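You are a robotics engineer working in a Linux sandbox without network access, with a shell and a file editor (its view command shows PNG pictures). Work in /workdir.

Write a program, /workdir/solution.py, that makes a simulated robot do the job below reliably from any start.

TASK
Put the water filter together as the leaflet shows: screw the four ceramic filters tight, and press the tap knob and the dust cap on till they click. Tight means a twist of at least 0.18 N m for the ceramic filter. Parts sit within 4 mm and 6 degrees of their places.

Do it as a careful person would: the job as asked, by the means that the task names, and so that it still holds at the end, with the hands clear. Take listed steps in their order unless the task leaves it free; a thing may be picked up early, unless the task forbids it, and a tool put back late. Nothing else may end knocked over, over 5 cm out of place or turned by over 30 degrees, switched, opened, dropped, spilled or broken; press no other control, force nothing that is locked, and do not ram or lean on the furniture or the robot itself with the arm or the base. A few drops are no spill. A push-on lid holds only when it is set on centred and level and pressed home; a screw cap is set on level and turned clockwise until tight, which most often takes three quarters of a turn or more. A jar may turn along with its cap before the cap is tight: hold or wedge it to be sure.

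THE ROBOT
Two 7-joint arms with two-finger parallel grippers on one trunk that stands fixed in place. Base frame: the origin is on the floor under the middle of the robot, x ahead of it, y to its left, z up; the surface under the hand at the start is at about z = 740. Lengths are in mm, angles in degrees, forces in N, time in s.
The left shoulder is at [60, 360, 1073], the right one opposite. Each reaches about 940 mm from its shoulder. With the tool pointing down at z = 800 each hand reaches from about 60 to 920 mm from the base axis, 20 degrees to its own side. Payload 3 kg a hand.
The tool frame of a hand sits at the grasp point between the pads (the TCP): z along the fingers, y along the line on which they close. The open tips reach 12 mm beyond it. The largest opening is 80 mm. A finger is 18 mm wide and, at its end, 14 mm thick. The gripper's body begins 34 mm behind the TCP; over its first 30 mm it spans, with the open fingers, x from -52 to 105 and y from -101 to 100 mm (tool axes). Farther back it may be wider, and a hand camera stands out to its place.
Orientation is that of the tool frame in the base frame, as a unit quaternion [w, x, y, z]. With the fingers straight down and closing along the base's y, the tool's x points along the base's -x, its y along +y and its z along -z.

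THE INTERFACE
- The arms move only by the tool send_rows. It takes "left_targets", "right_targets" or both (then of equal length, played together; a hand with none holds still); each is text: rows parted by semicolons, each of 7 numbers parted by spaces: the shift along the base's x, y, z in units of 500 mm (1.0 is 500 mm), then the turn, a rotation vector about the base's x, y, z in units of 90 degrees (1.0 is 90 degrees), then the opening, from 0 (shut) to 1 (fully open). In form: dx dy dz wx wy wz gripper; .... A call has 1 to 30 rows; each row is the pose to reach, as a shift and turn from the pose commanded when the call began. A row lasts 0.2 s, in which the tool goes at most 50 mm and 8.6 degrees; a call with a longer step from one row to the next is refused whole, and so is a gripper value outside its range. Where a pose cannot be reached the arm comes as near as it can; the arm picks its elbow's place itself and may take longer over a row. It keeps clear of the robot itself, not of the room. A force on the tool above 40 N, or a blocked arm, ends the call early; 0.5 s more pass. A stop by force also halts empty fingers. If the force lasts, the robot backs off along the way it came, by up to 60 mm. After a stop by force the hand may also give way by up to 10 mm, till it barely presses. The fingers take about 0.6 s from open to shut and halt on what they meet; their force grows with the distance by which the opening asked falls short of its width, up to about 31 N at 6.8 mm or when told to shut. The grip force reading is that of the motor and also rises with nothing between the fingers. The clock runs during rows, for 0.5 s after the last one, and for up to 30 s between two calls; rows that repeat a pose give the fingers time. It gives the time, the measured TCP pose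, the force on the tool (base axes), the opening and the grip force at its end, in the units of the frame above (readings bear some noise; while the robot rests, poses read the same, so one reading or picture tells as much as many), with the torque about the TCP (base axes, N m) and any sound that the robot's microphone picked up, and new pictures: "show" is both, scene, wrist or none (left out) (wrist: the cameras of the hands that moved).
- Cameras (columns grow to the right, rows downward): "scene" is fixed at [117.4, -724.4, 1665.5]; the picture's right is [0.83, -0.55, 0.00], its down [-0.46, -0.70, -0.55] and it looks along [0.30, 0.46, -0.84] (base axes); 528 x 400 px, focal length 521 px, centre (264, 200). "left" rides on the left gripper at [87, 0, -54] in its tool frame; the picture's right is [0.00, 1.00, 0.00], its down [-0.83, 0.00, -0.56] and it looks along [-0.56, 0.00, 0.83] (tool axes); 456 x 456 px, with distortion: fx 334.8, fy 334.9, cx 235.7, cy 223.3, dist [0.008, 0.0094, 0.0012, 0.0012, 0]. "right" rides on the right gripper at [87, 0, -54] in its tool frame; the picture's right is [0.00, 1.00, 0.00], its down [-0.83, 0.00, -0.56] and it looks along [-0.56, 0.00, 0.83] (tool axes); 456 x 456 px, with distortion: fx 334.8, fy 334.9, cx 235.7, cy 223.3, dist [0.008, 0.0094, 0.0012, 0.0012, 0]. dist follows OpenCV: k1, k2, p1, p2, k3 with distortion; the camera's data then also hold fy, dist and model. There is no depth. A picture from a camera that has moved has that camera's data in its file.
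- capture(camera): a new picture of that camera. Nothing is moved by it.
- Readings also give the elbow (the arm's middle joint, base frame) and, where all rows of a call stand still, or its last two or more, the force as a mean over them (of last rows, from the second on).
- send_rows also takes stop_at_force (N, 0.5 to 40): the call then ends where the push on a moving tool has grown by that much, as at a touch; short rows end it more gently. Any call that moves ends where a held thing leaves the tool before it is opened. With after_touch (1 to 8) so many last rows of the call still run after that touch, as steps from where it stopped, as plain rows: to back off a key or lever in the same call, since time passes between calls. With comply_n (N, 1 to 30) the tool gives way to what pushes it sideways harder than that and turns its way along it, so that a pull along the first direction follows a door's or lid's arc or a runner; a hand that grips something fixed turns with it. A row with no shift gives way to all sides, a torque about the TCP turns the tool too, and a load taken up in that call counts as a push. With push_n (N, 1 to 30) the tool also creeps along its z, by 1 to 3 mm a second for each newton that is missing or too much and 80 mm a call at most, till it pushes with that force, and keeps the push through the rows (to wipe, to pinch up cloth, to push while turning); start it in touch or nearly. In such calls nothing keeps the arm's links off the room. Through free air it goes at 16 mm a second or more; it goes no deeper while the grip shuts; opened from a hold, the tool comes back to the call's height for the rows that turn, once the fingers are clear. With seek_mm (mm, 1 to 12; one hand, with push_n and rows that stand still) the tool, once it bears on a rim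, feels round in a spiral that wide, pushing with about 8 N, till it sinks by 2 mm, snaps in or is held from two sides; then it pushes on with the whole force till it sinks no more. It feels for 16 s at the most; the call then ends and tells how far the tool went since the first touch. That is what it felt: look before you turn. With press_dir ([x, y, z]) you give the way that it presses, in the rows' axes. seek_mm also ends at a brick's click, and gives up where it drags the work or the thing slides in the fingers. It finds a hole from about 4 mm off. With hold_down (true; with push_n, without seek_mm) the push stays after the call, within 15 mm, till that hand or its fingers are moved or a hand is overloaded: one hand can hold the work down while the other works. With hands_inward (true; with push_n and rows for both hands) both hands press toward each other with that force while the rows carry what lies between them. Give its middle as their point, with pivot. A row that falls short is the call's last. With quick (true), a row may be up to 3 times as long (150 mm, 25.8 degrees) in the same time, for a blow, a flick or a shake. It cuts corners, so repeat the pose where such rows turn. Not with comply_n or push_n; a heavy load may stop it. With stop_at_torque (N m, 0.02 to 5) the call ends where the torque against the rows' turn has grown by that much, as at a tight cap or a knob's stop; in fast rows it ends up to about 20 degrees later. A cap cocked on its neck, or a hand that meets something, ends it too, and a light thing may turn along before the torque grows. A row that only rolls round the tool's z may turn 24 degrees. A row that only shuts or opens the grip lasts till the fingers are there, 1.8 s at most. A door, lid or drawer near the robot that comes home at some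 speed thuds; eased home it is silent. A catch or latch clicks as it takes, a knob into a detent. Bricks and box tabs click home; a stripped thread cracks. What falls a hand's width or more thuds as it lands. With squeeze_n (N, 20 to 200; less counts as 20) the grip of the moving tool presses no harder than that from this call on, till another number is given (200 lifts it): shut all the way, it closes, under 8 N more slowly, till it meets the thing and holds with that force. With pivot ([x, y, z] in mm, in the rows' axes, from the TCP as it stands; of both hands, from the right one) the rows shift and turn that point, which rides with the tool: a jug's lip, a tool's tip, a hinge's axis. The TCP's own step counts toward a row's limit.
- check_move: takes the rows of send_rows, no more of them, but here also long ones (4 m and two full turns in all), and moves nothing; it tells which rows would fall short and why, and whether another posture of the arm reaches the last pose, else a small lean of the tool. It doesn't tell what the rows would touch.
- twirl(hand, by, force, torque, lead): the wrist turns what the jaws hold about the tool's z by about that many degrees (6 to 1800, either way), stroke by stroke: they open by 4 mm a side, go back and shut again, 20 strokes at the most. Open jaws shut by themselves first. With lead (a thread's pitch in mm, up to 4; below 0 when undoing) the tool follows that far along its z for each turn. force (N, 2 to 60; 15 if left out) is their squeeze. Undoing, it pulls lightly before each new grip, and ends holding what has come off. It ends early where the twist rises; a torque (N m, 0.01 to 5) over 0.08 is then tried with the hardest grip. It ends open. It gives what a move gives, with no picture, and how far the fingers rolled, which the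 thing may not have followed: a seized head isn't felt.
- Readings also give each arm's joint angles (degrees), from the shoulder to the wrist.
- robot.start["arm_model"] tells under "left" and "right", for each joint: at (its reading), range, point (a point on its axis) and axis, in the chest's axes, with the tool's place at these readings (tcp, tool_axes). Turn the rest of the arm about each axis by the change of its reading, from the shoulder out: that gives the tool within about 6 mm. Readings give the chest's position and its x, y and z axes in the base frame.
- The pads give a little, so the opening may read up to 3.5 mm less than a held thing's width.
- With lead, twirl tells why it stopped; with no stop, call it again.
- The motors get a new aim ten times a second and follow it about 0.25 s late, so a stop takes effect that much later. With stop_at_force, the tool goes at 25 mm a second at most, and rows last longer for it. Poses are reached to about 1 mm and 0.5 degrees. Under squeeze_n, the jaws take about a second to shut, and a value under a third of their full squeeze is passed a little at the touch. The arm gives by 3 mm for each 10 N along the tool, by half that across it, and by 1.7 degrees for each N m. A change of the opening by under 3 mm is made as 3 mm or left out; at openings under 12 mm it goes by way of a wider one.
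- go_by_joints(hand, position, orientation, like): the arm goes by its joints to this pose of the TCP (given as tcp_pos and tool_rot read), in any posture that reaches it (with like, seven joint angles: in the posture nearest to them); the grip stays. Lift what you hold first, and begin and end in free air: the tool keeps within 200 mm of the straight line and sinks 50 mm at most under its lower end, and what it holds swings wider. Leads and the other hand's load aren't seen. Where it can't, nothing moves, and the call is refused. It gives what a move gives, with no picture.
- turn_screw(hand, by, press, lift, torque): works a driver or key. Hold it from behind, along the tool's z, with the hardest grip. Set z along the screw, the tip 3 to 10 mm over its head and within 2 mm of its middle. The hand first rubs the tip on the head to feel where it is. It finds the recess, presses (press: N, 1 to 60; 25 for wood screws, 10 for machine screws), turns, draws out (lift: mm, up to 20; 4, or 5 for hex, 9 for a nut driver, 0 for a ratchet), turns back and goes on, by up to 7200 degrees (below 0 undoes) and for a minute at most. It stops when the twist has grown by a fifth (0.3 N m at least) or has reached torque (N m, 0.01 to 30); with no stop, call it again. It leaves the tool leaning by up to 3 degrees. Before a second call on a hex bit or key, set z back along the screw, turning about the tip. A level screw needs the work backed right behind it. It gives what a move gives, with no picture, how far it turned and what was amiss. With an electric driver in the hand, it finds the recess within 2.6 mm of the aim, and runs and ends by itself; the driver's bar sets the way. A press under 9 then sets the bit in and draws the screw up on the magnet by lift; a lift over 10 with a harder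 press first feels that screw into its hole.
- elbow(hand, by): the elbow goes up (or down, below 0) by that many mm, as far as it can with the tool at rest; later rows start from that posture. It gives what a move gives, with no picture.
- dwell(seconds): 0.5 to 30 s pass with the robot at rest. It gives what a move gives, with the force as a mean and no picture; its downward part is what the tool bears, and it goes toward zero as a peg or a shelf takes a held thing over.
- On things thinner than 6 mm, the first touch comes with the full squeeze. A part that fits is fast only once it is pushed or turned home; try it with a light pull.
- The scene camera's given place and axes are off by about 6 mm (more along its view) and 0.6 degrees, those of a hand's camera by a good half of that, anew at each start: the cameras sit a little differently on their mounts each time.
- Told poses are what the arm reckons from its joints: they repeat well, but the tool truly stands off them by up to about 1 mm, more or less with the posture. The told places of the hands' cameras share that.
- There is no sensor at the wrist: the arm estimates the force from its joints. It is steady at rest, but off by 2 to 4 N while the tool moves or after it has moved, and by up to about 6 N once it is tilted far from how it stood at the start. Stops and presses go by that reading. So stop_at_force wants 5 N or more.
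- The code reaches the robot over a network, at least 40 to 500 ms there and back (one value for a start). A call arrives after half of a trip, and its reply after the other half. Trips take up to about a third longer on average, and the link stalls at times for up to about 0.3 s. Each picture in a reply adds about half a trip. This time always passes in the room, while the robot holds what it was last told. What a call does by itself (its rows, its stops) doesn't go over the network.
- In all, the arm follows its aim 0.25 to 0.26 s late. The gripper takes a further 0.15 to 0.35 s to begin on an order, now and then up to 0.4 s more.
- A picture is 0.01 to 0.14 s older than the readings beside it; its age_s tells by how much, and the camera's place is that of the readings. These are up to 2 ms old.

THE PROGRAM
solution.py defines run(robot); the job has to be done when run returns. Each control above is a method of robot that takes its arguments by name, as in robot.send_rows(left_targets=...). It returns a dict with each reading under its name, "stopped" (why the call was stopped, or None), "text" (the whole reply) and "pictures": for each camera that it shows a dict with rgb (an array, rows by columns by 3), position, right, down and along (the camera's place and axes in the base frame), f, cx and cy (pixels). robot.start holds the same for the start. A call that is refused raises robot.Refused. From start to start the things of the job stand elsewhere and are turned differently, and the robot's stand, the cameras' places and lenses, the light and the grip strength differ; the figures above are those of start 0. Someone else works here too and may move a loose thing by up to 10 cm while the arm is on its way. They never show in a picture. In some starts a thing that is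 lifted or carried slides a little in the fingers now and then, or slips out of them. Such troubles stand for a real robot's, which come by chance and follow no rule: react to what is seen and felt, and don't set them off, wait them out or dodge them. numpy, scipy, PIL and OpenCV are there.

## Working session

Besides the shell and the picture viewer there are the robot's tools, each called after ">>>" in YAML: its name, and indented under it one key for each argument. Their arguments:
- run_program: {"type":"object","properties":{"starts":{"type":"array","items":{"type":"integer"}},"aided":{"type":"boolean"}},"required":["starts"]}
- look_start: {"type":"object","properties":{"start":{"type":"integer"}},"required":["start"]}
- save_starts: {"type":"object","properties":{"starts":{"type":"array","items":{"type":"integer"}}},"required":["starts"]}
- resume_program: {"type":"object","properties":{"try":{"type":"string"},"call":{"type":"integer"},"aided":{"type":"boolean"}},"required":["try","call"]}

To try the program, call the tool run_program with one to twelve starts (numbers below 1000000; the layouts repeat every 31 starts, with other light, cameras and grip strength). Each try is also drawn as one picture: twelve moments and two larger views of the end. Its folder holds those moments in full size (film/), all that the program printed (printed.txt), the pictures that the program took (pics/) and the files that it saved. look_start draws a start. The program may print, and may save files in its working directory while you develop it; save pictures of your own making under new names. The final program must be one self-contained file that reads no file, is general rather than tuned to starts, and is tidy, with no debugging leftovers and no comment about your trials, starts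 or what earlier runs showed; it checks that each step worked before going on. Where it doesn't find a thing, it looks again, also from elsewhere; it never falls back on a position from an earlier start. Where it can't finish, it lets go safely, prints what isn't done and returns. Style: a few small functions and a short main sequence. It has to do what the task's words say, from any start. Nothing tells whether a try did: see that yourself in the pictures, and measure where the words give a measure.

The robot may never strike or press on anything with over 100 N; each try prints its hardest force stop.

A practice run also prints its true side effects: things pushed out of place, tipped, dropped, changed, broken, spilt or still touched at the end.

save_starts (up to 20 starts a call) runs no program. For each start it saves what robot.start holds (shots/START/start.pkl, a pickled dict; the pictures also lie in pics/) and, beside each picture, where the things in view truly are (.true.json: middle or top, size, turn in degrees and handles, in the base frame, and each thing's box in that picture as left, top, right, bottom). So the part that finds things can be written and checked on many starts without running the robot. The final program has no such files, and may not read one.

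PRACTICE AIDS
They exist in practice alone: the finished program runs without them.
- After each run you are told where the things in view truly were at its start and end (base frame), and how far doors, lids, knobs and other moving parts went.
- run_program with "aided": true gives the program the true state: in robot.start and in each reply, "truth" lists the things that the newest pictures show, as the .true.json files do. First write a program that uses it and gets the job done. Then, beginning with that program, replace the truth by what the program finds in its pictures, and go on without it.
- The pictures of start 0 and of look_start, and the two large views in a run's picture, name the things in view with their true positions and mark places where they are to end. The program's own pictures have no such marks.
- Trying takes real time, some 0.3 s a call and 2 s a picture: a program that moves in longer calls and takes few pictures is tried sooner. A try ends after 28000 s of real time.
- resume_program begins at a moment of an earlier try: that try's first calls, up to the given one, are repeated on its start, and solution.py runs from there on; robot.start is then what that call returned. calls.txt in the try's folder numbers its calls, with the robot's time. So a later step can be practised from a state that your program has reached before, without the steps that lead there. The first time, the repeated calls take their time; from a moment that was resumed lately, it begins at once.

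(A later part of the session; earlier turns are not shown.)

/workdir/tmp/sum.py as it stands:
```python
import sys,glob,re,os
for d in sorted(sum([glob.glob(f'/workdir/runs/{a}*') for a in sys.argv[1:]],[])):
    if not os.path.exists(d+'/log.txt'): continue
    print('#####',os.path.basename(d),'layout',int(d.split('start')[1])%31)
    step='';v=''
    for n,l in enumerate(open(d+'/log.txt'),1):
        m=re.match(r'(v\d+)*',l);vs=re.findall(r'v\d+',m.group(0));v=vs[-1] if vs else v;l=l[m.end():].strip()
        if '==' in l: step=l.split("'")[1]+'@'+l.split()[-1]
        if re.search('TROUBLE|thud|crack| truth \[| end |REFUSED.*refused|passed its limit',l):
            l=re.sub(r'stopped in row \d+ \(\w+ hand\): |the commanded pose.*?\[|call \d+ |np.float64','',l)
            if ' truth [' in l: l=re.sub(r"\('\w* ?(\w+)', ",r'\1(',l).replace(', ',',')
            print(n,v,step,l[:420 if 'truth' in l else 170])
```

```bash
cd /workdir; sort -n tmp/mem.txt | tail -1; python3 tmp/sum.py 022 | cut -c1-150 | awk '{k=$3" "$6" "$7" "$8" "$9" "$10; sub(/@[0-9]+/,"",k); if(k!=p)print; p=k}'; cut -c1-420 runs/022_start62/log.txt | sed 's/stopped in row/sr/; s/(.* hand): the force on the tool changed.*comm/F/' | grep -v "truth-est" | head -50
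```

```text
2632
##### 022_start62 layout 0
40 v31 knob@52 115 TROUBLE no knob can be reached
64 v91 knob@273 218 TROUBLE the hand did not get to the knob
67 v104 knob@314 243 TROUBLE no knob can be reached
68 v104 knob@314 243 end 318
##### 022_start64 layout 2
101 v60 washer@201 143 TROUBLE the washer is not where it was
131 v77 washer@256 174 TROUBLE the washer slipped
288 v124 filter@494 235 TROUBLE the filter does not sit as it should
324 v137 filter@767 251 TROUBLE the plate is not where it was
369 v148 filter@821 260 TROUBLE the tank is not where it was
384 v162 filter@821 273 end 981
##### 022_start66 layout 4
25 v24 beige@79 102   REFUSED go_by_joints [19.0, -1.0, 2.0, 110.0, -7.0, 71.0, -3.0] -> [65.0, 39.0, 10.0, 85.0, -8.0, 56.0, -5.0] [273.0, -321.0, 91
27 v24 beige@79 103   REFUSED go_by_joints [63.0, 32.0, 14.0, 69.0, -7.0, 81.0, -6.0] -> [65.0, 39.0, 10.0, 85.0, -8.0, 56.0, -5.0] [273.0, -321.0, 91
28 v24 beige@79 104   REFUSED go_by_joints [70.0, 31.0, 4.0, 69.0, -2.0, 80.0, -8.0] -> [65.0, 39.0, 10.0, 85.0, -8.0, 56.0, -5.0] [273.0, -321.0, 911
29 v24 beige@79 105   REFUSED go_by_joints [58.0, 34.0, 19.0, 80.0, -11.0, 69.0, -3.0] -> [65.0, 39.0, 10.0, 85.0, -8.0, 56.0, -5.0] [273.0, -321.0, 9
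31 v24 beige@79 105 TROUBLE the left arm finds no free way
34 v27 beige@101 118   REFUSED go_by_joints [20.0, -1.0, 2.0, 109.0, -10.0, 72.0, -29.0] -> [61.0, 40.0, 14.0, 85.0, -11.0, 56.0, -62.0] [273.0, -321.
35 v27 beige@101 119   REFUSED go_by_joints [66.0, 32.0, 8.0, 80.0, -5.0, 68.0, -66.0] -> [61.0, 40.0, 14.0, 85.0, -11.0, 56.0, -62.0] [273.0, -321.0,
36 v27 beige@101 119   REFUSED go_by_joints [63.0, 37.0, 13.0, 84.0, -9.0, 60.0, -63.0] -> [61.0, 40.0, 14.0, 85.0, -11.0, 56.0, -62.0] [273.0, -321.0
37 v27 beige@101 120   REFUSED go_by_joints [56.0, 38.0, 21.0, 84.0, -15.0, 61.0, -60.0] -> [61.0, 40.0, 14.0, 85.0, -11.0, 56.0, -62.0] [273.0, -321.
38 v27 beige@101 120   REFUSED go_by_joints [53.0, 39.0, 26.0, 84.0, -18.0, 62.0, -58.0] -> [61.0, 40.0, 14.0, 85.0, -11.0, 56.0, -62.0] [273.0, -321.
40 v27 beige@101 121 TROUBLE the left arm finds no free way
43 v30 beige@127 135   REFUSED go_by_joints [22.0, -1.0, 0.0, 110.0, -9.0, 72.0, 1.0] -> [65.0, 39.0, 10.0, 85.0, -8.0, 56.0, -1.0] [273.0, -321.0, 91
49 v30 beige@127 138 TROUBLE the left arm finds no free way
53 v43 beige@162 163   REFUSED go_by_joints [25.0, -9.0, 6.0, 133.0, 27.0, 65.0, 63.0] -> [69.0, 39.0, 5.0, 85.0, -4.0, 56.0, 45.0] [273.0, -322.0, 91
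55 v43 beige@162 164   REFUSED go_by_joints [70.0, 32.0, 4.0, 80.0, -2.0, 68.0, 44.0] -> [69.0, 39.0, 5.0, 85.0, -4.0, 56.0, 45.0] [273.0, -322.0, 912
57 v43 beige@162 166   REFUSED go_by_joints [76.0, 31.0, -4.0, 76.0, 2.0, 73.0, 42.0] -> [69.0, 39.0, 5.0, 85.0, -4.0, 56.0, 45.0] [273.0, -322.0, 912
58 v43 beige@162 167   REFUSED go_by_joints [84.0, 33.0, -16.0, 79.0, 9.0, 68.0, 38.0] -> [69.0, 39.0, 5.0, 85.0, -4.0, 56.0, 45.0] [273.0, -322.0, 91
59 v43 beige@162 167 TROUBLE the left arm finds no free way
60 v45 beige@162 172   REFUSED go_by_joints [27.0, -56.0, -24.0, 164.0, -12.0, 95.0, 14.0] -> [63.0, -85.0, -42.0, 168.0, -41.0, 110.0, 5.0] [243.0, -
61 v45 beige@162 172   REFUSED go_by_joints [59.0, -74.0, -26.0, 153.0, -26.0, 114.0, -3.0] -> [63.0, -85.0, -42.0, 168.0, -41.0, 110.0, 5.0] [243.0, 
63 v45 beige@162 174   REFUSED go_by_joints [65.0, -73.0, -26.0, 146.0, -25.0, 120.0, 0.0] -> [63.0, -85.0, -42.0, 168.0, -41.0, 110.0, 5.0] [243.0, -
64 v45 beige@162 174   REFUSED go_by_joints [38.0, -67.0, -16.0, 155.0, -20.0, 106.0, -19.0] -> [63.0, -85.0, -42.0, 168.0, -41.0, 110.0, 5.0] [243.0,
65 v45 beige@162 175   REFUSED go_by_joints [70.0, -69.0, -23.0, 133.0, -23.0, 127.0, 3.0] -> [63.0, -85.0, -42.0, 168.0, -41.0, 110.0, 5.0] [243.0, -
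69 v55 beige@211 199   REFUSED go_by_joints [21.0, -0.0, 20.0, 120.0, -8.0, 83.0, -17.0] -> [60.0, 40.0, 16.0, 85.0, -12.0, 56.0, 25.0] [272.0, -320.0
72 v55 beige@211 201   REFUSED go_by_joints [56.0, 38.0, 22.0, 84.0, -16.0, 62.0, 27.0] -> [60.0, 40.0, 16.0, 85.0, -12.0, 56.0, 25.0] [272.0, -320.0,
73 v55 beige@211 202   REFUSED go_by_joints [64.0, 36.0, 11.0, 84.0, -8.0, 60.0, 23.0] -> [60.0, 40.0, 16.0, 85.0, -12.0, 56.0, 25.0] [272.0, -320.0, 
74 v55 beige@211 203   REFUSED go_by_joints [62.0, 36.0, 14.0, 84.0, -9.0, 60.0, 23.0] -> [60.0, 40.0, 16.0, 85.0, -12.0, 56.0, 25.0] [272.0, -320.0, 
75 v55 beige@211 203 TROUBLE the left arm finds no free way
80 v68 beige@254 230   REFUSED go_by_joints [23.0, -3.0, 10.0, 124.0, 17.0, 78.0, 36.0] -> [69.0, 39.0, 5.0, 85.0, -4.0, 56.0, 3.0] [272.0, -321.0, 91
83 v68 beige@254 232   REFUSED go_by_joints [30.0, 14.0, 26.0, 82.0, 2.0, 94.0, 25.0] -> [77.0, 36.0, -6.0, 84.0, 4.0, 60.0, -1.0] [272.0, -321.0, 952
84 v68 beige@254 233   REFUSED go_by_joints [70.0, 36.0, 4.0, 84.0, -3.0, 60.0, 3.0] -> [69.0, 39.0, 5.0, 85.0, -4.0, 56.0, 3.0] [272.0, -321.0, 912.0
86 v68 beige@254 233 TROUBLE the left arm finds no free way
87 v70 beige@254 237   REFUSED go_by_joints [30.0, -54.0, -20.0, 159.0, -16.0, 100.0, 6.0] -> [63.0, -85.0, -42.0, 168.0, -41.0, 110.0, 5.0] [242.0, -
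88 v70 beige@254 238   REFUSED go_by_joints [57.0, -74.0, -26.0, 154.0, -26.0, 114.0, -4.0] -> [63.0, -85.0, -42.0, 168.0, -41.0, 110.0, 5.0] [242.0, 
89 v70 beige@254 238   REFUSED go_by_joints [60.0, -80.0, -34.0, 163.0, -34.0, 110.0, 0.0] -> [63.0, -85.0, -42.0, 168.0, -41.0, 110.0, 5.0] [242.0, -
91 v70 beige@254 239   REFUSED go_by_joints [43.0, -72.0, -24.0, 165.0, -26.0, 101.0, -13.0] -> [63.0, -85.0, -42.0, 168.0, -41.0, 110.0, 5.0] [242.0,
96 v80 beige@294 263   REFUSED go_by_joints [27.0, -1.0, 7.0, 121.0, 10.0, 82.0, 21.0] -> [59.0, 40.0, 17.0, 85.0, -13.0, 57.0, 10.0] [273.0, -321.0, 
98 v80 beige@294 264   REFUSED go_by_joints [63.0, 33.0, 13.0, 80.0, -8.0, 68.0, 7.0] -> [59.0, 40.0, 17.0, 85.0, -13.0, 57.0, 10.0] [273.0, -321.0, 9
100 v80 beige@294 266   REFUSED go_by_joints [52.0, 34.0, 29.0, 76.0, -17.0, 74.0, 12.0] -> [59.0, 38.0, 18.0, 84.0, -13.0, 61.0, 10.0] [273.0, -321.0
101 v80 beige@294 267   REFUSED go_by_joints [67.0, 31.0, 8.0, 71.0, -4.0, 78.0, 5.0] -> [69.0, 36.0, 5.0, 84.0, -4.0, 60.0, 5.0] [273.0, -321.0, 952.
102 v80 beige@294 267 TROUBLE the left arm finds no free way
106 v93 beige@334 291   REFUSED go_by_joints [25.0, -7.0, 6.0, 130.0, 24.0, 69.0, 55.0] -> [57.0, 41.0, 20.0, 85.0, -15.0, 57.0, 61.0] [273.0, -322.0,
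107 v93 beige@334 292   REFUSED go_by_joints [25.0, -10.0, 6.0, 127.0, 24.0, 75.0, 57.0] -> [57.0, 41.0, 20.0, 85.0, -15.0, 57.0, 61.0] [273.0, -322.0
108 v93 beige@334 293   REFUSED go_by_joints [53.0, 36.0, 27.0, 79.0, -17.0, 70.0, 62.0] -> [57.0, 41.0, 20.0, 85.0, -15.0, 57.0, 61.0] [273.0, -322.0
109 v93 beige@334 293   REFUSED go_by_joints [48.0, 37.0, 34.0, 79.0, -21.0, 71.0, 64.0] -> [57.0, 41.0, 20.0, 85.0, -15.0, 57.0, 61.0] [273.0, -322.0
111 v93 beige@334 294   REFUSED go_by_joints [60.0, 34.0, 17.0, 79.0, -10.0, 69.0, 58.0] -> [57.0, 41.0, 20.0, 85.0, -15.0, 57.0, 61.0] [273.0, -322.0
112 v93 beige@334 294 TROUBLE the left arm finds no free way
113 v93 beige@334 295 end 344
##### 022_start67 layout 5
63 v44 plate@135 124 TROUBLE the plate is not where it was
180 v93 filter@361 197   REFUSED go_by_joints [22.0, 1.0, -1.0, 111.0, -20.0, 67.0, 49.0] -> [77.0, 44.0, -1.0, 87.0, -32.0, 47.0, 98.0] [284.0, -332.
182 v93 filter@361 198   REFUSED go_by_joints [39.0, 18.0, 12.0, 90.0, -28.0, 71.0, 70.0] -> [66.0, 41.0, 13.0, 87.0, -41.0, 53.0, 100.0] [284.0, -332
183 v93 filter@361 199   REFUSED go_by_joints [36.0, 35.0, 36.0, 85.0, -44.0, 69.0, 89.0] -> [68.0, 41.0, 10.0, 87.0, -40.0, 53.0, 100.0] [284.0, -332
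184 v93 filter@361 200   REFUSED go_by_joints [66.0, 31.0, 6.0, 82.0, -27.0, 66.0, 84.0] -> [51.0, 46.0, 33.0, 86.0, -57.0, 61.0, 106.0] [284.0, -332.
185 v93 filter@361 200   REFUSED go_by_joints [69.0, 29.0, 3.0, 70.0, -23.0, 79.0, 78.0] -> [77.0, 44.0, -1.0, 87.0, -32.0, 47.0, 98.0] [284.0, -332.0
186 v93 filter@361 200 TROUBLE the left arm finds no free way
189 v96 filter@382 213   REFUSED go_by_joints [28.0, 1.0, -5.0, 111.0, -21.0, 67.0, 51.0] -> [79.0, 44.0, -4.0, 88.0, -32.0, 46.0, 98.0] [282.0, -332.
191 v96 filter@382 214   REFUSED go_by_joints [28.0, 0.0, -4.0, 106.0, -20.0, 72.0, 50.0] -> [79.0, 44.0, -4.0, 88.0, -32.0, 46.0, 98.0] [282.0, -332.
192 v96 filter@382 214   REFUSED go_by_joints [43.0, 23.0, 8.0, 88.0, -27.0, 67.0, 72.0] -> [79.0, 44.0, -4.0, 88.0, -32.0, 46.0, 98.0] [282.0, -332.0
193 v96 filter@382 214   REFUSED go_by_joints [39.0, 22.0, 13.0, 84.0, -28.0, 72.0, 71.0] -> [79.0, 44.0, -4.0, 88.0, -32.0, 46.0, 98.0] [282.0, -332.
195 v96 filter@382 215 TROUBLE the left arm finds no free way
267 v117 filter@573 260   REFUSED go_by_joints [22.0, 2.0, -0.0, 111.0, -19.0, 66.0, 50.0] -> [79.0, 44.0, -4.0, 88.0, -32.0, 46.0, 98.0] [282.0, -332
268 v117 filter@573 260   REFUSED go_by_joints [22.0, 0.0, -0.0, 107.0, -19.0, 72.0, 48.0] -> [79.0, 44.0, -4.0, 88.0, -32.0, 46.0, 98.0] [282.0, -332
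269 v117 filter@573 261   REFUSED go_by_joints [22.0, 1.0, 1.0, 90.0, -18.0, 87.0, 44.0] -> [85.0, 41.0, -10.0, 89.0, -26.0, 48.0, 93.0] [282.0, -332.
270 v117 filter@573 262   REFUSED go_by_joints [64.0, 42.0, 0.0, 50.0, -30.0, 85.0, 75.0] -> [72.0, 41.0, 5.0, 88.0, -38.0, 52.0, 100.0] [282.0, -332.
271 v117 filter@573 262   REFUSED go_by_joints [54.0, 34.0, 32.0, 80.0, -46.0, 72.0, 96.0] -> [79.0, 44.0, -4.0, 88.0, -32.0, 46.0, 98.0] [282.0, -332
273 v117 filter@573 263 TROUBLE the left arm finds no free way
276 v120 filter@596 273   REFUSED go_by_joints [21.0, 2.0, 0.0, 111.0, -20.0, 67.0, 50.0] -> [78.0, 45.0, -2.0, 87.0, -33.0, 46.0, 99.0] [284.0, -332.
278 v120 filter@596 274   REFUSED go_by_joints [58.0, 18.0, -9.0, 91.0, -21.0, 68.0, 67.0] -> [73.0, 41.0, 4.0, 87.0, -37.0, 51.0, 99.0] [284.0, -332.
280 v120 filter@596 275   REFUSED go_by_joints [62.0, 27.0, 3.0, 80.0, -29.0, 71.0, 79.0] -> [53.0, 46.0, 31.0, 86.0, -57.0, 60.0, 107.0] [284.0, -332
281 v120 filter@596 276   REFUSED go_by_joints [68.0, 31.0, 13.0, 81.0, -35.0, 67.0, 92.0] -> [78.0, 45.0, -2.0, 87.0, -33.0, 46.0, 99.0] [284.0, -332
282 v120 filter@596 276 TROUBLE the left arm finds no free way
285 v123 filter@623 286   REFUSED go_by_joints [28.0, 1.0, -6.0, 110.0, -21.0, 67.0, 52.0] -> [80.0, 44.0, -4.0, 88.0, -32.0, 46.0, 98.0] [283.0, -331
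286 v123 filter@623 286   REFUSED go_by_joints [28.0, 0.0, -5.0, 106.0, -20.0, 72.0, 50.0] -> [80.0, 44.0, -4.0, 88.0, -32.0, 46.0, 98.0] [283.0, -331
288 v123 filter@623 287   REFUSED go_by_joints [48.0, 22.0, 2.0, 94.0, -26.0, 62.0, 74.0] -> [80.0, 44.0, -4.0, 88.0, -32.0, 46.0, 98.0] [283.0, -331.
290 v123 filter@623 289   REFUSED go_by_joints [48.0, 37.0, 20.0, 89.0, -36.0, 63.0, 87.0] -> [90.0, 42.0, -17.0, 89.0, -19.0, 47.0, 90.0] [283.0, -33
291 v123 filter@623 289 TROUBLE the left arm finds no free way
294 v136 filter@664 304   REFUSED go_by_joints [25.0, -12.0, 7.0, 129.0, 26.0, 70.0, 66.0] -> [77.0, 44.0, -1.0, 87.0, -33.0, 47.0, 99.0] [284.0, -332
295 v136 filter@664 305   REFUSED go_by_joints [30.0, -13.0, 1.0, 126.0, 24.0, 75.0, 68.0] -> [77.0, 44.0, -1.0, 87.0, -33.0, 47.0, 99.0] [284.0, -332
296 v136 filter@664 305   REFUSED go_by_joints [47.0, 14.0, 8.0, 106.0, -10.0, 65.0, 86.0] -> [65.0, 42.0, 15.0, 87.0, -43.0, 54.0, 102.0] [284.0, -33
299 v136 filter@664 306   REFUSED go_by_joints [47.0, 12.0, 9.0, 103.0, -9.0, 70.0, 85.0] -> [78.0, 40.0, -2.0, 88.0, -31.0, 50.0, 96.0] [284.0, -332.
300 v136 filter@664 306 TROUBLE the left arm finds no free way
303 v149 filter@703 321   REFUSED go_by_joints [51.0, 21.0, 7.0, 102.0, -20.0, 68.0, 40.0] -> [79.0, 44.0, -4.0, 88.0, -32.0, 46.0, 98.0] [283.0, -331
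305 v149 filter@703 321   REFUSED go_by_joints [62.0, 30.0, 7.0, 84.0, -26.0, 70.0, 67.0] -> [79.0, 44.0, -4.0, 88.0, -32.0, 46.0, 98.0] [283.0, -331.
306 v149 filter@703 322   REFUSED go_by_joints [58.0, 28.0, 15.0, 72.0, -28.0, 84.0, 63.0] -> [79.0, 44.0, -4.0, 88.0, -32.0, 46.0, 98.0] [283.0, -331
308 v149 filter@703 323   REFUSED go_by_joints [31.0, 44.0, 68.0, 63.0, -61.0, 103.0, 72.0] -> [51.0, 43.0, 38.0, 75.0, -50.0, 78.0, 86.0] [301.0, -32
309 v149 filter@703 323 TROUBLE the left arm finds no free way
312 v162 filter@744 335   REFUSED go_by_joints [24.0, -10.0, 7.0, 116.0, 21.0, 88.0, 52.0] -> [79.0, 45.0, -4.0, 87.0, -32.0, 46.0, 98.0] [286.0, -332
313 v162 filter@744 336   REFUSED go_by_joints [24.0, -10.0, 7.0, 111.0, 21.0, 93.0, 54.0] -> [79.0, 45.0, -4.0, 87.0, -32.0, 46.0, 98.0] [286.0, -332
315 v162 filter@744 337   REFUSED go_by_joints [24.0, -9.0, 7.0, 104.0, 21.0, 99.0, 56.0] -> [79.0, 45.0, -4.0, 87.0, -32.0, 46.0, 98.0] [286.0, -332.
316 v162 filter@744 337   REFUSED go_by_joints [41.0, 20.0, 11.0, 85.0, -4.0, 81.0, 79.0] -> [79.0, 45.0, -4.0, 87.0, -32.0, 46.0, 98.0] [286.0, -332.
317 v162 filter@744 338   REFUSED go_by_joints [46.0, 40.0, 29.0, 75.0, -31.0, 75.0, 95.0] -> [79.0, 45.0, -4.0, 87.0, -32.0, 46.0, 98.0] [286.0, -332
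318 v162 filter@744 338 TROUBLE the left arm finds no free way
321 v175 filter@786 352   REFUSED go_by_joints [53.0, 20.0, 2.0, 98.0, -11.0, 72.0, 61.0] -> [77.0, 44.0, -2.0, 88.0, -32.0, 46.0, 98.0] [285.0, -330.
322 v175 filter@786 352   REFUSED go_by_joints [53.0, 18.0, 2.0, 94.0, -11.0, 77.0, 60.0] -> [73.0, 41.0, 4.0, 88.0, -36.0, 51.0, 98.0] [285.0, -330.0
327 v175 filter@786 354 TROUBLE the left arm finds no free way
330 v188 filter@823 370   REFUSED go_by_joints [28.0, -10.0, 3.0, 127.0, 23.0, 74.0, 58.0] -> [79.0, 44.0, -3.0, 88.0, -32.0, 46.0, 98.0] [283.0, -332
331 v188 filter@823 371   REFUSED go_by_joints [27.0, -12.0, 3.0, 114.0, 22.0, 89.0, 63.0] -> [80.0, 40.0, -4.0, 88.0, -30.0, 49.0, 96.0] [283.0, -332
332 v188 filter@823 372   REFUSED go_by_joints [39.0, 14.0, 16.0, 88.0, -8.0, 83.0, 82.0] -> [81.0, 40.0, -6.0, 88.0, -29.0, 49.0, 95.0] [283.0, -332.
334 v188 filter@823 373   REFUSED go_by_joints [44.0, 34.0, 27.0, 84.0, -27.0, 70.0, 94.0] -> [79.0, 44.0, -3.0, 88.0, -32.0, 46.0, 98.0] [283.0, -332
335 v188 filter@823 374   REFUSED go_by_joints [43.0, 31.0, 31.0, 72.0, -26.0, 84.0, 91.0] -> [79.0, 44.0, -3.0, 88.0, -32.0, 46.0, 98.0] [283.0, -332
336 v188 filter@823 374 TROUBLE the left arm finds no free way
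337 v188 filter@823 374 end 836
##### 022_start68 layout 6
24 v24 beige@77 96   REFUSED go_by_joints [67.0, 36.0, 10.0, 114.0, -70.0, 87.0, -28.0] -> [67.0, 22.0, 11.0, 117.0, -68.0, 90.0, -37.0] [354.0, 92.0,
57 v37 black@122 111 TROUBLE the black slipped
139 v77 washer@268 168   REFUSED go_by_joints [50.0, 19.0, 6.0, 114.0, -4.0, 48.0, -19.0] -> [66.0, 39.0, 8.0, 96.0, -7.0, 47.0, 13.0] [256.0, -289.0,
141 v77 washer@268 169   REFUSED go_by_joints [54.0, 31.0, 23.0, 94.0, -14.0, 59.0, 17.0] -> [66.0, 39.0, 8.0, 96.0, -7.0, 47.0, 13.0] [256.0, -289.0,
144 v77 washer@268 171   REFUSED go_by_joints [61.0, 30.0, 14.0, 94.0, -8.0, 58.0, 14.0] -> [66.0, 39.0, 8.0, 96.0, -7.0, 47.0, 13.0] [256.0, -289.0, 
145 v77 washer@268 171 TROUBLE the left arm finds no free way
148 v80 washer@289 184   REFUSED go_by_joints [17.0, -3.0, 6.0, 115.0, -14.0, 69.0, -31.0] -> [52.0, 37.0, 24.0, 97.0, -17.0, 50.0, -68.0] [258.0, -28
149 v80 washer@289 184   REFUSED go_by_joints [17.0, -4.0, 6.0, 111.0, -13.0, 74.0, -33.0] -> [53.0, 40.0, 23.0, 97.0, -18.0, 46.0, -67.0] [258.0, -28
150 v80 washer@289 185   REFUSED go_by_joints [17.0, -4.0, 6.0, 105.0, -13.0, 80.0, -34.0] -> [53.0, 40.0, 23.0, 97.0, -18.0, 46.0, -67.0] [258.0, -28
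151 v80 washer@289 185   REFUSED go_by_joints [17.0, -1.0, 6.0, 85.0, -13.0, 96.0, -37.0] -> [53.0, 40.0, 23.0, 97.0, -18.0, 46.0, -67.0] [258.0, -286
153 v80 washer@289 187   REFUSED go_by_joints [32.0, 40.0, 50.0, 94.0, -32.0, 62.0, -59.0] -> [53.0, 40.0, 23.0, 97.0, -18.0, 46.0, -67.0] [258.0, -28
154 v80 washer@289 187 TROUBLE the left arm finds no free way
157 v83 washer@315 197   REFUSED go_by_joints [9.0, -1.0, 12.0, 114.0, -11.0, 70.0, 14.0] -> [53.0, 38.0, 24.0, 94.0, -17.0, 54.0, 30.0] [258.0, -290.
224 v101 filter@341 219 TROUBLE the filter does not sit as it should
354 v154 filter@1222 276 TROUBLE the filter is not in the hand as it should be
484 v190 filter@1480 328 TROUBLE the filter slipped
533 v198 filter@1538 339 TROUBLE the filter does not go into its seat
759 v280 filter@2069 422 TROUBLE the filter slipped
808 v298 filter@2112 438 TROUBLE the filter does not go into its seat
813 v299 filter@2112 440 end 2191
##### 022_start69 layout 7
11 v21 knob@52 98 TROUBLE the hand did not get to the knob
230 v110 filter@477 226 TROUBLE the right arm finds no free way
269 v123 filter@589 250 TROUBLE no filter can be reached
320 v157 filter@644 299 TROUBLE the tank is not where it was
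335 v171 filter@644 313 end 829
v0v1v2v3v4v5v6v7v8v9v10v11v12v13v14v15  20 calibration right 0.67 [ 4.31 -0.74  0.03] [-0.15 -0.05  0.01]
v16v17v18v19  23 calibration left 0.66 [-1.7  -0.34 -4.26] [-0.03  0.2  -0.01]
  27 base tank 0.67 [-0.   0.   0.1  0.   0.  -0. ]
  84 [('tank', 494, -20, 819), ('plate', 609, 207, 769), ('lid', 308, 425, 762), ('clear', 537, 461, 798), ('filter', 527, -280, 768), ('filter', 355, -72, 768), ('filter', 382, -232, 768), ('filter', 441, -505, 759), ('black', 347, -359, 789), ('beige', 285, -508, 780), ('cap', 373, -488, 750), ('cup', 276, -1, 761), ('plug', 313, 190, 767), ('knob', 395, -144, 762), ('washer', 577, -509, 744), ('washer', 519, -410,
  84 leaflet [[[655.0, -35.0, 741.0], [656.0, -546.0, 741.0]]]
  84 == ('knob', 'tank', (98, 0, 64)) call 52
  92 plan filter [ 382. -232.  768.] 7.49 4.23 right 64.0 [   9.    5.   -1.  149.   30.   49. -127.]
v20  94 look filter 0.71 0.71 [ 0.6 -1.3 -1.1 -0.2 -0.1 -0.1]
v21  94 look filter 0.6 0.58 [-0.2  0.1 -0.1  0.   0.  -0.2]
  94 gripped 35.8 37.4 [-0.8 -0.   0.1]
v22  95 grasp filter 0.61 [ 0.2 -0.1  0.5  0.   0.2  0. ] opening 35.8
  95 put 3.27 False [ 560. -170.  749.] [ -5.  34.   8. 117.  61.  71.  32.]
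v23  97 grasp filter 0.54 [-0.4  0.   0.2 -0.  -0.   0. ] opening 35.8
  97 down [ 0.7  0.2 -1.  -0.1  0.2  0.2]
 104 plan washer [ 280. -106.  753.] 12.12 2.01 left 0.0 [ 46.  17.  18. 134. -10.  30. -53.]
v24 105 look washer 0.85 0.85 [ 0.5 -0.1  0.3 -0.   0.   0. ]
v25 105 look washer 0.87 0.9 [-0.2  0.2  0.  -0.   0.  -0. ]
 105   call 86 send_rows {} | sr 3 (left hand): the held thing left the tool; the commanded pose is now the measu [] [-0.2, 0.1, 1.5] [ 279.8 -106.5  762.2]
 105 gripped 27.6 29.8 [ 0.6 -0.  -0.2]
v26 105 grasp washer 0.71 [-0.   0.   0.3 -0.  -0.   0. ] opening 27.6
 105 put 9.73 False [440. 170. 749.] [ 10.  13.  14. 151. -11.  17. -61.]
v27 107 grasp washer 0.68 [-0.1  0.   0.  -0.   0.   0. ] opening 27.6
 107   call 94 send_rows {'stop_at_force': 8} | sr 14 Fa [] [0.4, -1.4, 2.8] [439.8 170.2 761.8]
 107 down [-0.1  0.6 -0.3 -0.1 -0.1 -0.2]
 110 plan filter [355. -72. 768.] 21.73 6.49 left 116.0 [ 57.  22.  12. 125. -42.  48. -45.]
v28 111 look filter 0.78 0.78 [ 1.3 -0.6 -0.5  0.  -0.  -0.2]
v29 111 look filter 0.74 0.72 [ 0.1 -0.1  0.4 -0.   0.   0.1]
 111 gripped 37.2 37.6 [-0.2 -0.   0.2]
v30 112 grasp filter 0.57 [ 0.3 -0.3 -0.8  0.1 -0.  -0.2] opening 37.2
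 112 put 15.25 False [475. 270. 768.] [ 13.  18.   1. 135.  -9.  52.  -9.]
v31 114 grasp filter 0.56 [-0.1  0.1 -0.1 -0.   0.   0.1] opening 37.2
 114   call 113 send_rows {'stop_at_force': 8} | sr 13 Fa [] [0.3, -1.1, 2.2] [464.9 276.3 769.2]
 114 down [-0.   0.4  0.1 -0.2 -0.   0.1]
 115 TROUBLE no knob can be reached
v32v33v34 121 == ('knob', 'tank', (98, 0, 64)) call 125
 122 TROUBLE no knob can be reached
v35v36v37 125 base tank 0.75 [-0.   0.7  0.2  0.   0.  -0.2]
 127 == ('knob', 'tank', (98, 0, 64)) call 136
 129 TROUBLE no knob can be reached
v38v39v40v41v42v43v44v45v46v47v48v49v50 143 base tank 0.57 [ 0.3 -0.9 -0.4  0.  -0.   0.2]
 149 == ('knob', 'tank', (98, 0, 64)) call 169
 150 TROUBLE no knob can be reached
v51v52v53 153 base tank 0.63 [ 0.1  0.  -0.1  0.  -0.  -0. ]
v54v55v56v57v58v59v60v61v62v63 165 base tank 0.58 [-0.3 -0.3 -0.8  0.   0.  -0.1]
 171 == ('knob', 'tank', (98, 0, 64)) call 205
 173 TROUBLE no knob can be reached
v64v65v66 176 base tank 0.64 [ 0.   0.2  1.1  0.   0.  -0. ]
v67v68v69v70v71v72v73v74v75v76 187 base tank 0.6 [-0.2 -0.1 -0.7  0.   0.  -0. ]
 193 == ('knob', 'tank', (98, 0, 64)) call 239
 195 TROUBLE no knob can be reached/workdir/tmp/sum.py:9: SyntaxWarning: invalid escape sequence '\['
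  if re.search('TROUBLE|thud|crack| truth \[| end |REFUSED.*refused|passed its limit',l):
```

```bash
cd /workdir && wc -l src/*.py && cat src/a_head.py src/b_parts.py
```

```text
   67 src/a_head.py
  185 src/b_parts.py
  233 src/c_vision.py
   79 src/d_arm.py
  203 src/e_scene.py
  180 src/f_hand.py
   56 src/g_survey.py
  138 src/h_moves.py
  310 src/i_steps.py
 1451 total
"""Assembles the water filter in the order of its leaflet. Lengths are in mm, poses are 4x4 matrices."""
import collections
import contextlib
import itertools
import re
from functools import cached_property

import cv2
import numpy as np
from numpy.linalg import inv as inverse
from scipy import ndimage
from scipy.spatial.transform import Rotation

TABLE, MAT = 740.0, 749.0
X, Y, Z = np.eye(3)


class Trouble(Exception):
    """A step did not work out."""


class Refusal(Trouble):
    """The robot would not make a move."""


# ---------------------------------------------------------------- poses

def unit(v):
    return v / (np.linalg.norm(v, axis=-1, keepdims=True) + 1e-12)


def turn(axis, degrees):
    return Rotation.from_rotvec(np.multiply(axis, degrees), degrees=True).as_matrix()


def pose(position=(0, 0, 0), rotation=np.eye(3)):
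    T = np.eye(4)
    T[:3, :3], T[:3, 3] = rotation, position
    return T


def carry(T, points):
    return np.asarray(points, float) @ T[:3, :3].T + T[:3, 3]


def moved(T, shift, degrees=(0, 0, 0)):
    """T shifted along the base's axes and turned about its own origin."""
    return pose(T[:3, 3] + shift, turn(degrees, 1) @ T[:3, :3])


def difference(A, B):
    """The shift and the turn (a rotation vector in degrees) that lead from A to B."""
    return np.r_[B[:3, 3] - A[:3, 3], Rotation.from_matrix(B[:3, :3] @ A[:3, :3].T).as_rotvec(degrees=True)]


def angle(u, v):
    return np.degrees(np.arctan2(np.linalg.norm(np.cross(u, v)), np.dot(u, v)))


def aligning(u, v):
    """The shortest rotation that takes direction u to direction v."""
    return turn(unit(np.cross(u, v) + 1e-9 * X), angle(u, v))


def heading(v):
    return np.degrees(np.arctan2(v[1], v[0]))


# ---------------------------------------------------------------- the parts

# Middle and reach of each colour in log(red / green), log(blue / green) and brightness.
COLOURS = {"pale": (0.01, -0.07, 200, 0.13, 0.16, 155), "black": (-0.02, -0.03, 20, 0.17, 0.17, 50),
           "red": (0.9, -0.2, 80, 0.55, 0.4, 200), "blue": (-0.5, 0.35, 80, 0.42, 0.23, 200),
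           "yellow": (0.12, -0.95, 80, 0.25, 0.5, 200), "brown": (0.15, -0.28, 70, 0.13, 0.17, 100),
           "tint": (-0.26, 0.05, 110, 0.19, 0.12, 200), "green": (-0.25, -0.18, 80, 0.16, 0.13, 200)}


class Shape:
    """Solids of revolution with parallel axes. A solid is (x, y, profile); a profile runs
    anticlockwise through corners (radius, height, colour of the face that follows)."""

    def __init__(self, *solids, clear=False):
        self.clear, self.fields, self.colours = clear, [], []
        faces, rings = [], []
        for x, y, profile in solids:
            corners = np.array([corner[:2] for corner in profile], float)
            normals = unit(np.roll(corners, -1, 0) - corners)[:, ::-1] * [1, -1]
            for i, (r, h, colour) in enumerate(profile):
                r1, h1 = corners[(i + 1) % len(corners)]
                if r or r1:
                    faces.append([x, y, r, h, r1, h1, *normals[i]])
                    self.colours.append(list(COLOURS).index(colour) if colour else -1)
                if r:
                    rings.append([x, y, r, h, *normals[i], *normals[i - 1]])
            inside = np.zeros((400, 220), np.uint8)
            cv2.fillPoly(inside, [np.round(corners + [0, 120]).astype(np.int32)], 1)
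            field = ndimage.distance_transform_edt(1 - inside) - ndimage.distance_transform_edt(inside) + inside
            self.fields.append((x, y, field))
        self.faces, self.rings = np.array(faces), np.array(rings)
        self.radius, self.height = self.rings[:, 2].max(), self.rings[:, 3].max()
        self.skin, self.normals, face = self.on_faces(max(4, self.radius / 8))
        self.telling = list(set(self.colours) - {-1, 0}) or [0]
        self.colours = np.array(self.colours)[face]

    @staticmethod
    def around(rows, angles):
        """Points and normals for rows of (x, y, radius, height, normal's radial and axial part)."""
        x, y, r, h, radial, axial = rows.T
        c, s = np.cos(angles), np.sin(angles)
        return np.c_[x + r * c, y + r * s, h], np.c_[radial * c, radial * s, axial]

    @staticmethod
    def spread(counts):
        """For so many samples on each item: the item's index and the sample's place in 0..1."""
        index = np.repeat(np.arange(len(counts)), counts)
        return index, (np.arange(len(index)) - (np.cumsum(counts) - counts)[index] + 0.5) / counts[index]

    def along_faces(self, step):
        f = self.faces
        index, part = self.spread(np.maximum(np.linalg.norm(f[:, 4:6] - f[:, 2:4], axis=1) // step, 1).astype(int))
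        f = f[index]
        return np.c_[f[:, :2], f[:, 2:4] + part[:, None] * (f[:, 4:6] - f[:, 2:4]), f[:, 6:]], index

    def on_faces(self, step):
        """Points all over the surface, with their normals and the faces that they lie on."""
        rows, face = self.along_faces(step)
        index, part = self.spread(np.maximum(6.3 * rows[:, 2] // step, 3).astype(int))
        return *self.around(rows[index], 2 * np.pi * part), face[index]

    def outline(self, eye, step):
        """Points, tangents, normals and weights of the rims and of the silhouette as seen from eye."""
        index, part = self.spread(np.maximum(6.3 * self.rings[:, 2] // step, 8).astype(int))
        rims, after = self.around(self.rings[index, :6], 2 * np.pi * part)
        before = self.around(self.rings[index][:, [0, 1, 2, 3, 6, 7]], 2 * np.pi * part)[1]
        crease = (before * (eye - rims)).sum(1) * (after * (eye - rims)).sum(1) > 0
        rim_tangents = np.c_[-np.sin(2 * np.pi * part), np.cos(2 * np.pi * part), 0 * part]
        rows = self.along_faces(step)[0]
        rows = rows[rows[:, 4] > 0.05]
        away = eye[:2] - rows[:, :2]
        cosine = (rows[:, 2] - rows[:, 5] * (eye[2] - rows[:, 3]) / rows[:, 4]) / (np.linalg.norm(away, axis=1) + 1e-6)
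        rows, away, cosine = (a[np.abs(cosine) < 1] for a in (rows, away, cosine))
        angles = (np.arctan2(away[:, 1], away[:, 0]) + np.outer([-1, 1], np.arccos(cosine))).ravel()
        sides, side_normals = self.around(np.tile(rows, (2, 1)), angles)
        side_tangents = np.cross(side_normals, np.c_[-np.sin(angles), np.cos(angles), 0 * angles])
        return (np.r_[rims, sides], np.r_[rim_tangents, side_tangents], np.r_[unit(before + after), side_normals],
                np.r_[np.where(crease, 0.4 - 0.4 * (before * after).sum(1), 1), np.ones(len(sides))])

    def hides(self, points, eye):
        """Whether the shape lies between each point and the eye."""
        hidden = np.zeros(len(points), bool)
        rays = eye - points
        middle = [0, 0, self.height / 2] - points
        near = np.linalg.norm(np.cross(unit(rays), middle), axis=1) < 1.2 * np.hypot(self.radius, self.height / 2)
        if self.clear or not near.any():
            return hidden
        x, y, r0, h0, r1, h1 = self.faces[:, :6].T
        ox, oy, oh = points[near, :1] - x, points[near, 1:2] - y, points[near, 2:] - h0
        dx, dy, dh = rays[near, :1], rays[near, 1:2], rays[near, 2:] + 1e-9
        flat = h0 == h1
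        rise, spread = np.where(flat, 1, h1 - h0), np.where(flat, r1 - r0, 1)
        r, dr = r0 + oh * (r1 - r0) / rise, dh * (r1 - r0) / rise
        a, b, c = dx * dx + dy * dy - dr * dr + 1e-9, ox * dx + oy * dy - r * dr, ox * ox + oy * oy - r * r
        root = b * b - a * c
        t = np.where(flat, -oh / dh, (np.array([-1, 1])[:, None, None] * np.sqrt(np.abs(root)) - b) / a)
        part = np.where(flat, (np.hypot(ox + t * dx, oy + t * dy) - r0) / spread, (oh + t * dh) / rise)
        hidden[near] = ((flat | (root > 0)) & (part >= 0) & (part <= 1) & (t > 0) & (t < 1)).any((0, 2))
        return hidden

    def lowest(self, rotation):
        """The height of the lowest point when the shape is turned so about its origin."""
        return (self.rings[:, [0, 1, 3]] @ rotation[2] - self.rings[:, 2] * np.hypot(*rotation[2, :2])).min()

    def distance(self, points):
        found = np.inf
        for x, y, field in self.fields:
            row = np.clip(points[..., 2] + 120.5, 0, 399).astype(int)
            column = np.minimum(np.hypot(points[..., 0] - x, points[..., 1] - y) + 0.5, 219).astype(int)
            found = np.minimum(found, field[row, column])
        return found


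def solid(colour, *corners, at=(0, 0)):
    """A solid of one colour; a corner that names a colour changes it from there on."""
    profile = []
    for r, h, *name in corners:
        colour = name[0] if name else colour
        profile.append((r, h, colour))
    return *at, profile


def cartridge(colour, nub):
    return Shape(solid(colour, (0, 0), (19.9, 0), (19.9, 55), (15, 59), (9, 59, nub), (9, 79), (8, 80), (0, 80)))


STUDS = [(30, 30), (-30, 30), (-30, -30), (30, -30)]
TAP, SOCKETS = (98, 0), {"black": (0, -32), "beige": (0, 32)}
SOCKET = (21.3, 50), (26.3, 50), (26.3, 70), (22.3, 70)
SHAPES = {
    "tank": Shape(solid("blue", (0, 0), (75, 0), (75, 44, None), (75, 140), (71.7, 140), (71.7, 50, "pale"), (0, 50)),
                  solid("pale", (0, 56), (13, 56), (13, 84), (9.5, 84), (8, 60), (0, 60), at=TAP),
                  solid("black", *SOCKET, at=SOCKETS["black"]), solid("brown", *SOCKET, at=SOCKETS["beige"])),
    "knob": Shape(solid("pale", (0, 0), (6.3, 0), (7.2, 3), (7.2, 20, "red"), (12.8, 20), (12.8, 32), (11, 34), (0, 34))),
    "black": cartridge("black", "black"),
    "beige": cartridge("brown", "brown"),
    "plate": Shape(solid("blue", (0, 0), (71, 0), (71, 7), (79.2, 7), (79.2, 22.6), (76, 22.6), (76, 11), (6.9, 11),
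                         (6.9, 41), (0, 41)),
                   *[solid("pale", (0, 11), (5, 11), (5, 31), (4, 32), (0, 32), at=stud) for stud in STUDS]),
    "washer": Shape(solid("red", (6.7, 0), (14.9, 0), (14.9, 8), (6.7, 8))),
    "filter": Shape(solid("pale", (0, 16), (5.5, 16), (7.3, 0), (18.9, 0), (18.9, 11.5), (18.4, 56.5), (14, 62.5),
                          (12.8, 62.5), (12.8, 78.3), (11.1, 80), (0, 80))),
    "clear": Shape(solid("tint", (71.8, 0), (74.9, 0), (74.9, 98), (71.8, 98)), clear=True),
    "lid": Shape(solid("blue", (23.2, 0), (71, 0), (71, 7), (78, 7), (78, 11), (27, 11), (27, 27), (23.2, 27))),
    "cup": Shape(solid("pale", (0, 0), (20.3, 0), (21, 14), (27, 14), (27, 27), (19.3, 27), (17.4, 4), (0, 4))),
    "plug": Shape(solid("yellow", (0, 0), (16.5, 0), (16.5, 33), (14.5, 35), (0, 35))),
    "cap": Shape(solid("black", (0, 14), (18, 14), (18, 0), (27, 0), (27, 17), (24, 20), (0, 20))),
}


class Part:
    def __init__(self, kind, T):
        self.kind, self.shape, self.T = kind, SHAPES[kind], T

    @property
    def axis(self):
        return self.T[:3, 2]

    @property
    def middle(self):
        return carry(self.T, [0, 0, self.shape.height / 2])

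    def hides(self, points, eye):
        back = inverse(self.T)
        return self.shape.hides(carry(back, points), carry(back, eye))

    def distance(self, points):
        return self.shape.distance(carry(inverse(self.T), points))


class Block:
    """A box with the given half sizes about the origin of T."""

    def __init__(self, T, half):
        self.T, self.half = T, np.array(half)

    def hides(self, points, eye):
        points, eye = carry(inverse(self.T), points), carry(inverse(self.T), eye)
        crossings = (np.array([-self.half, self.half])[:, None] - points) / (eye - points + 1e-9)
        return np.maximum(crossings.min(0).max(1), 0) < np.minimum(crossings.max(0).min(1), 1)

    def distance(self, points):
        beyond = np.abs(carry(inverse(self.T), points)) - self.half
        return np.linalg.norm(np.maximum(beyond, 0), axis=-1) + np.minimum(beyond.max(-1), 0)
```

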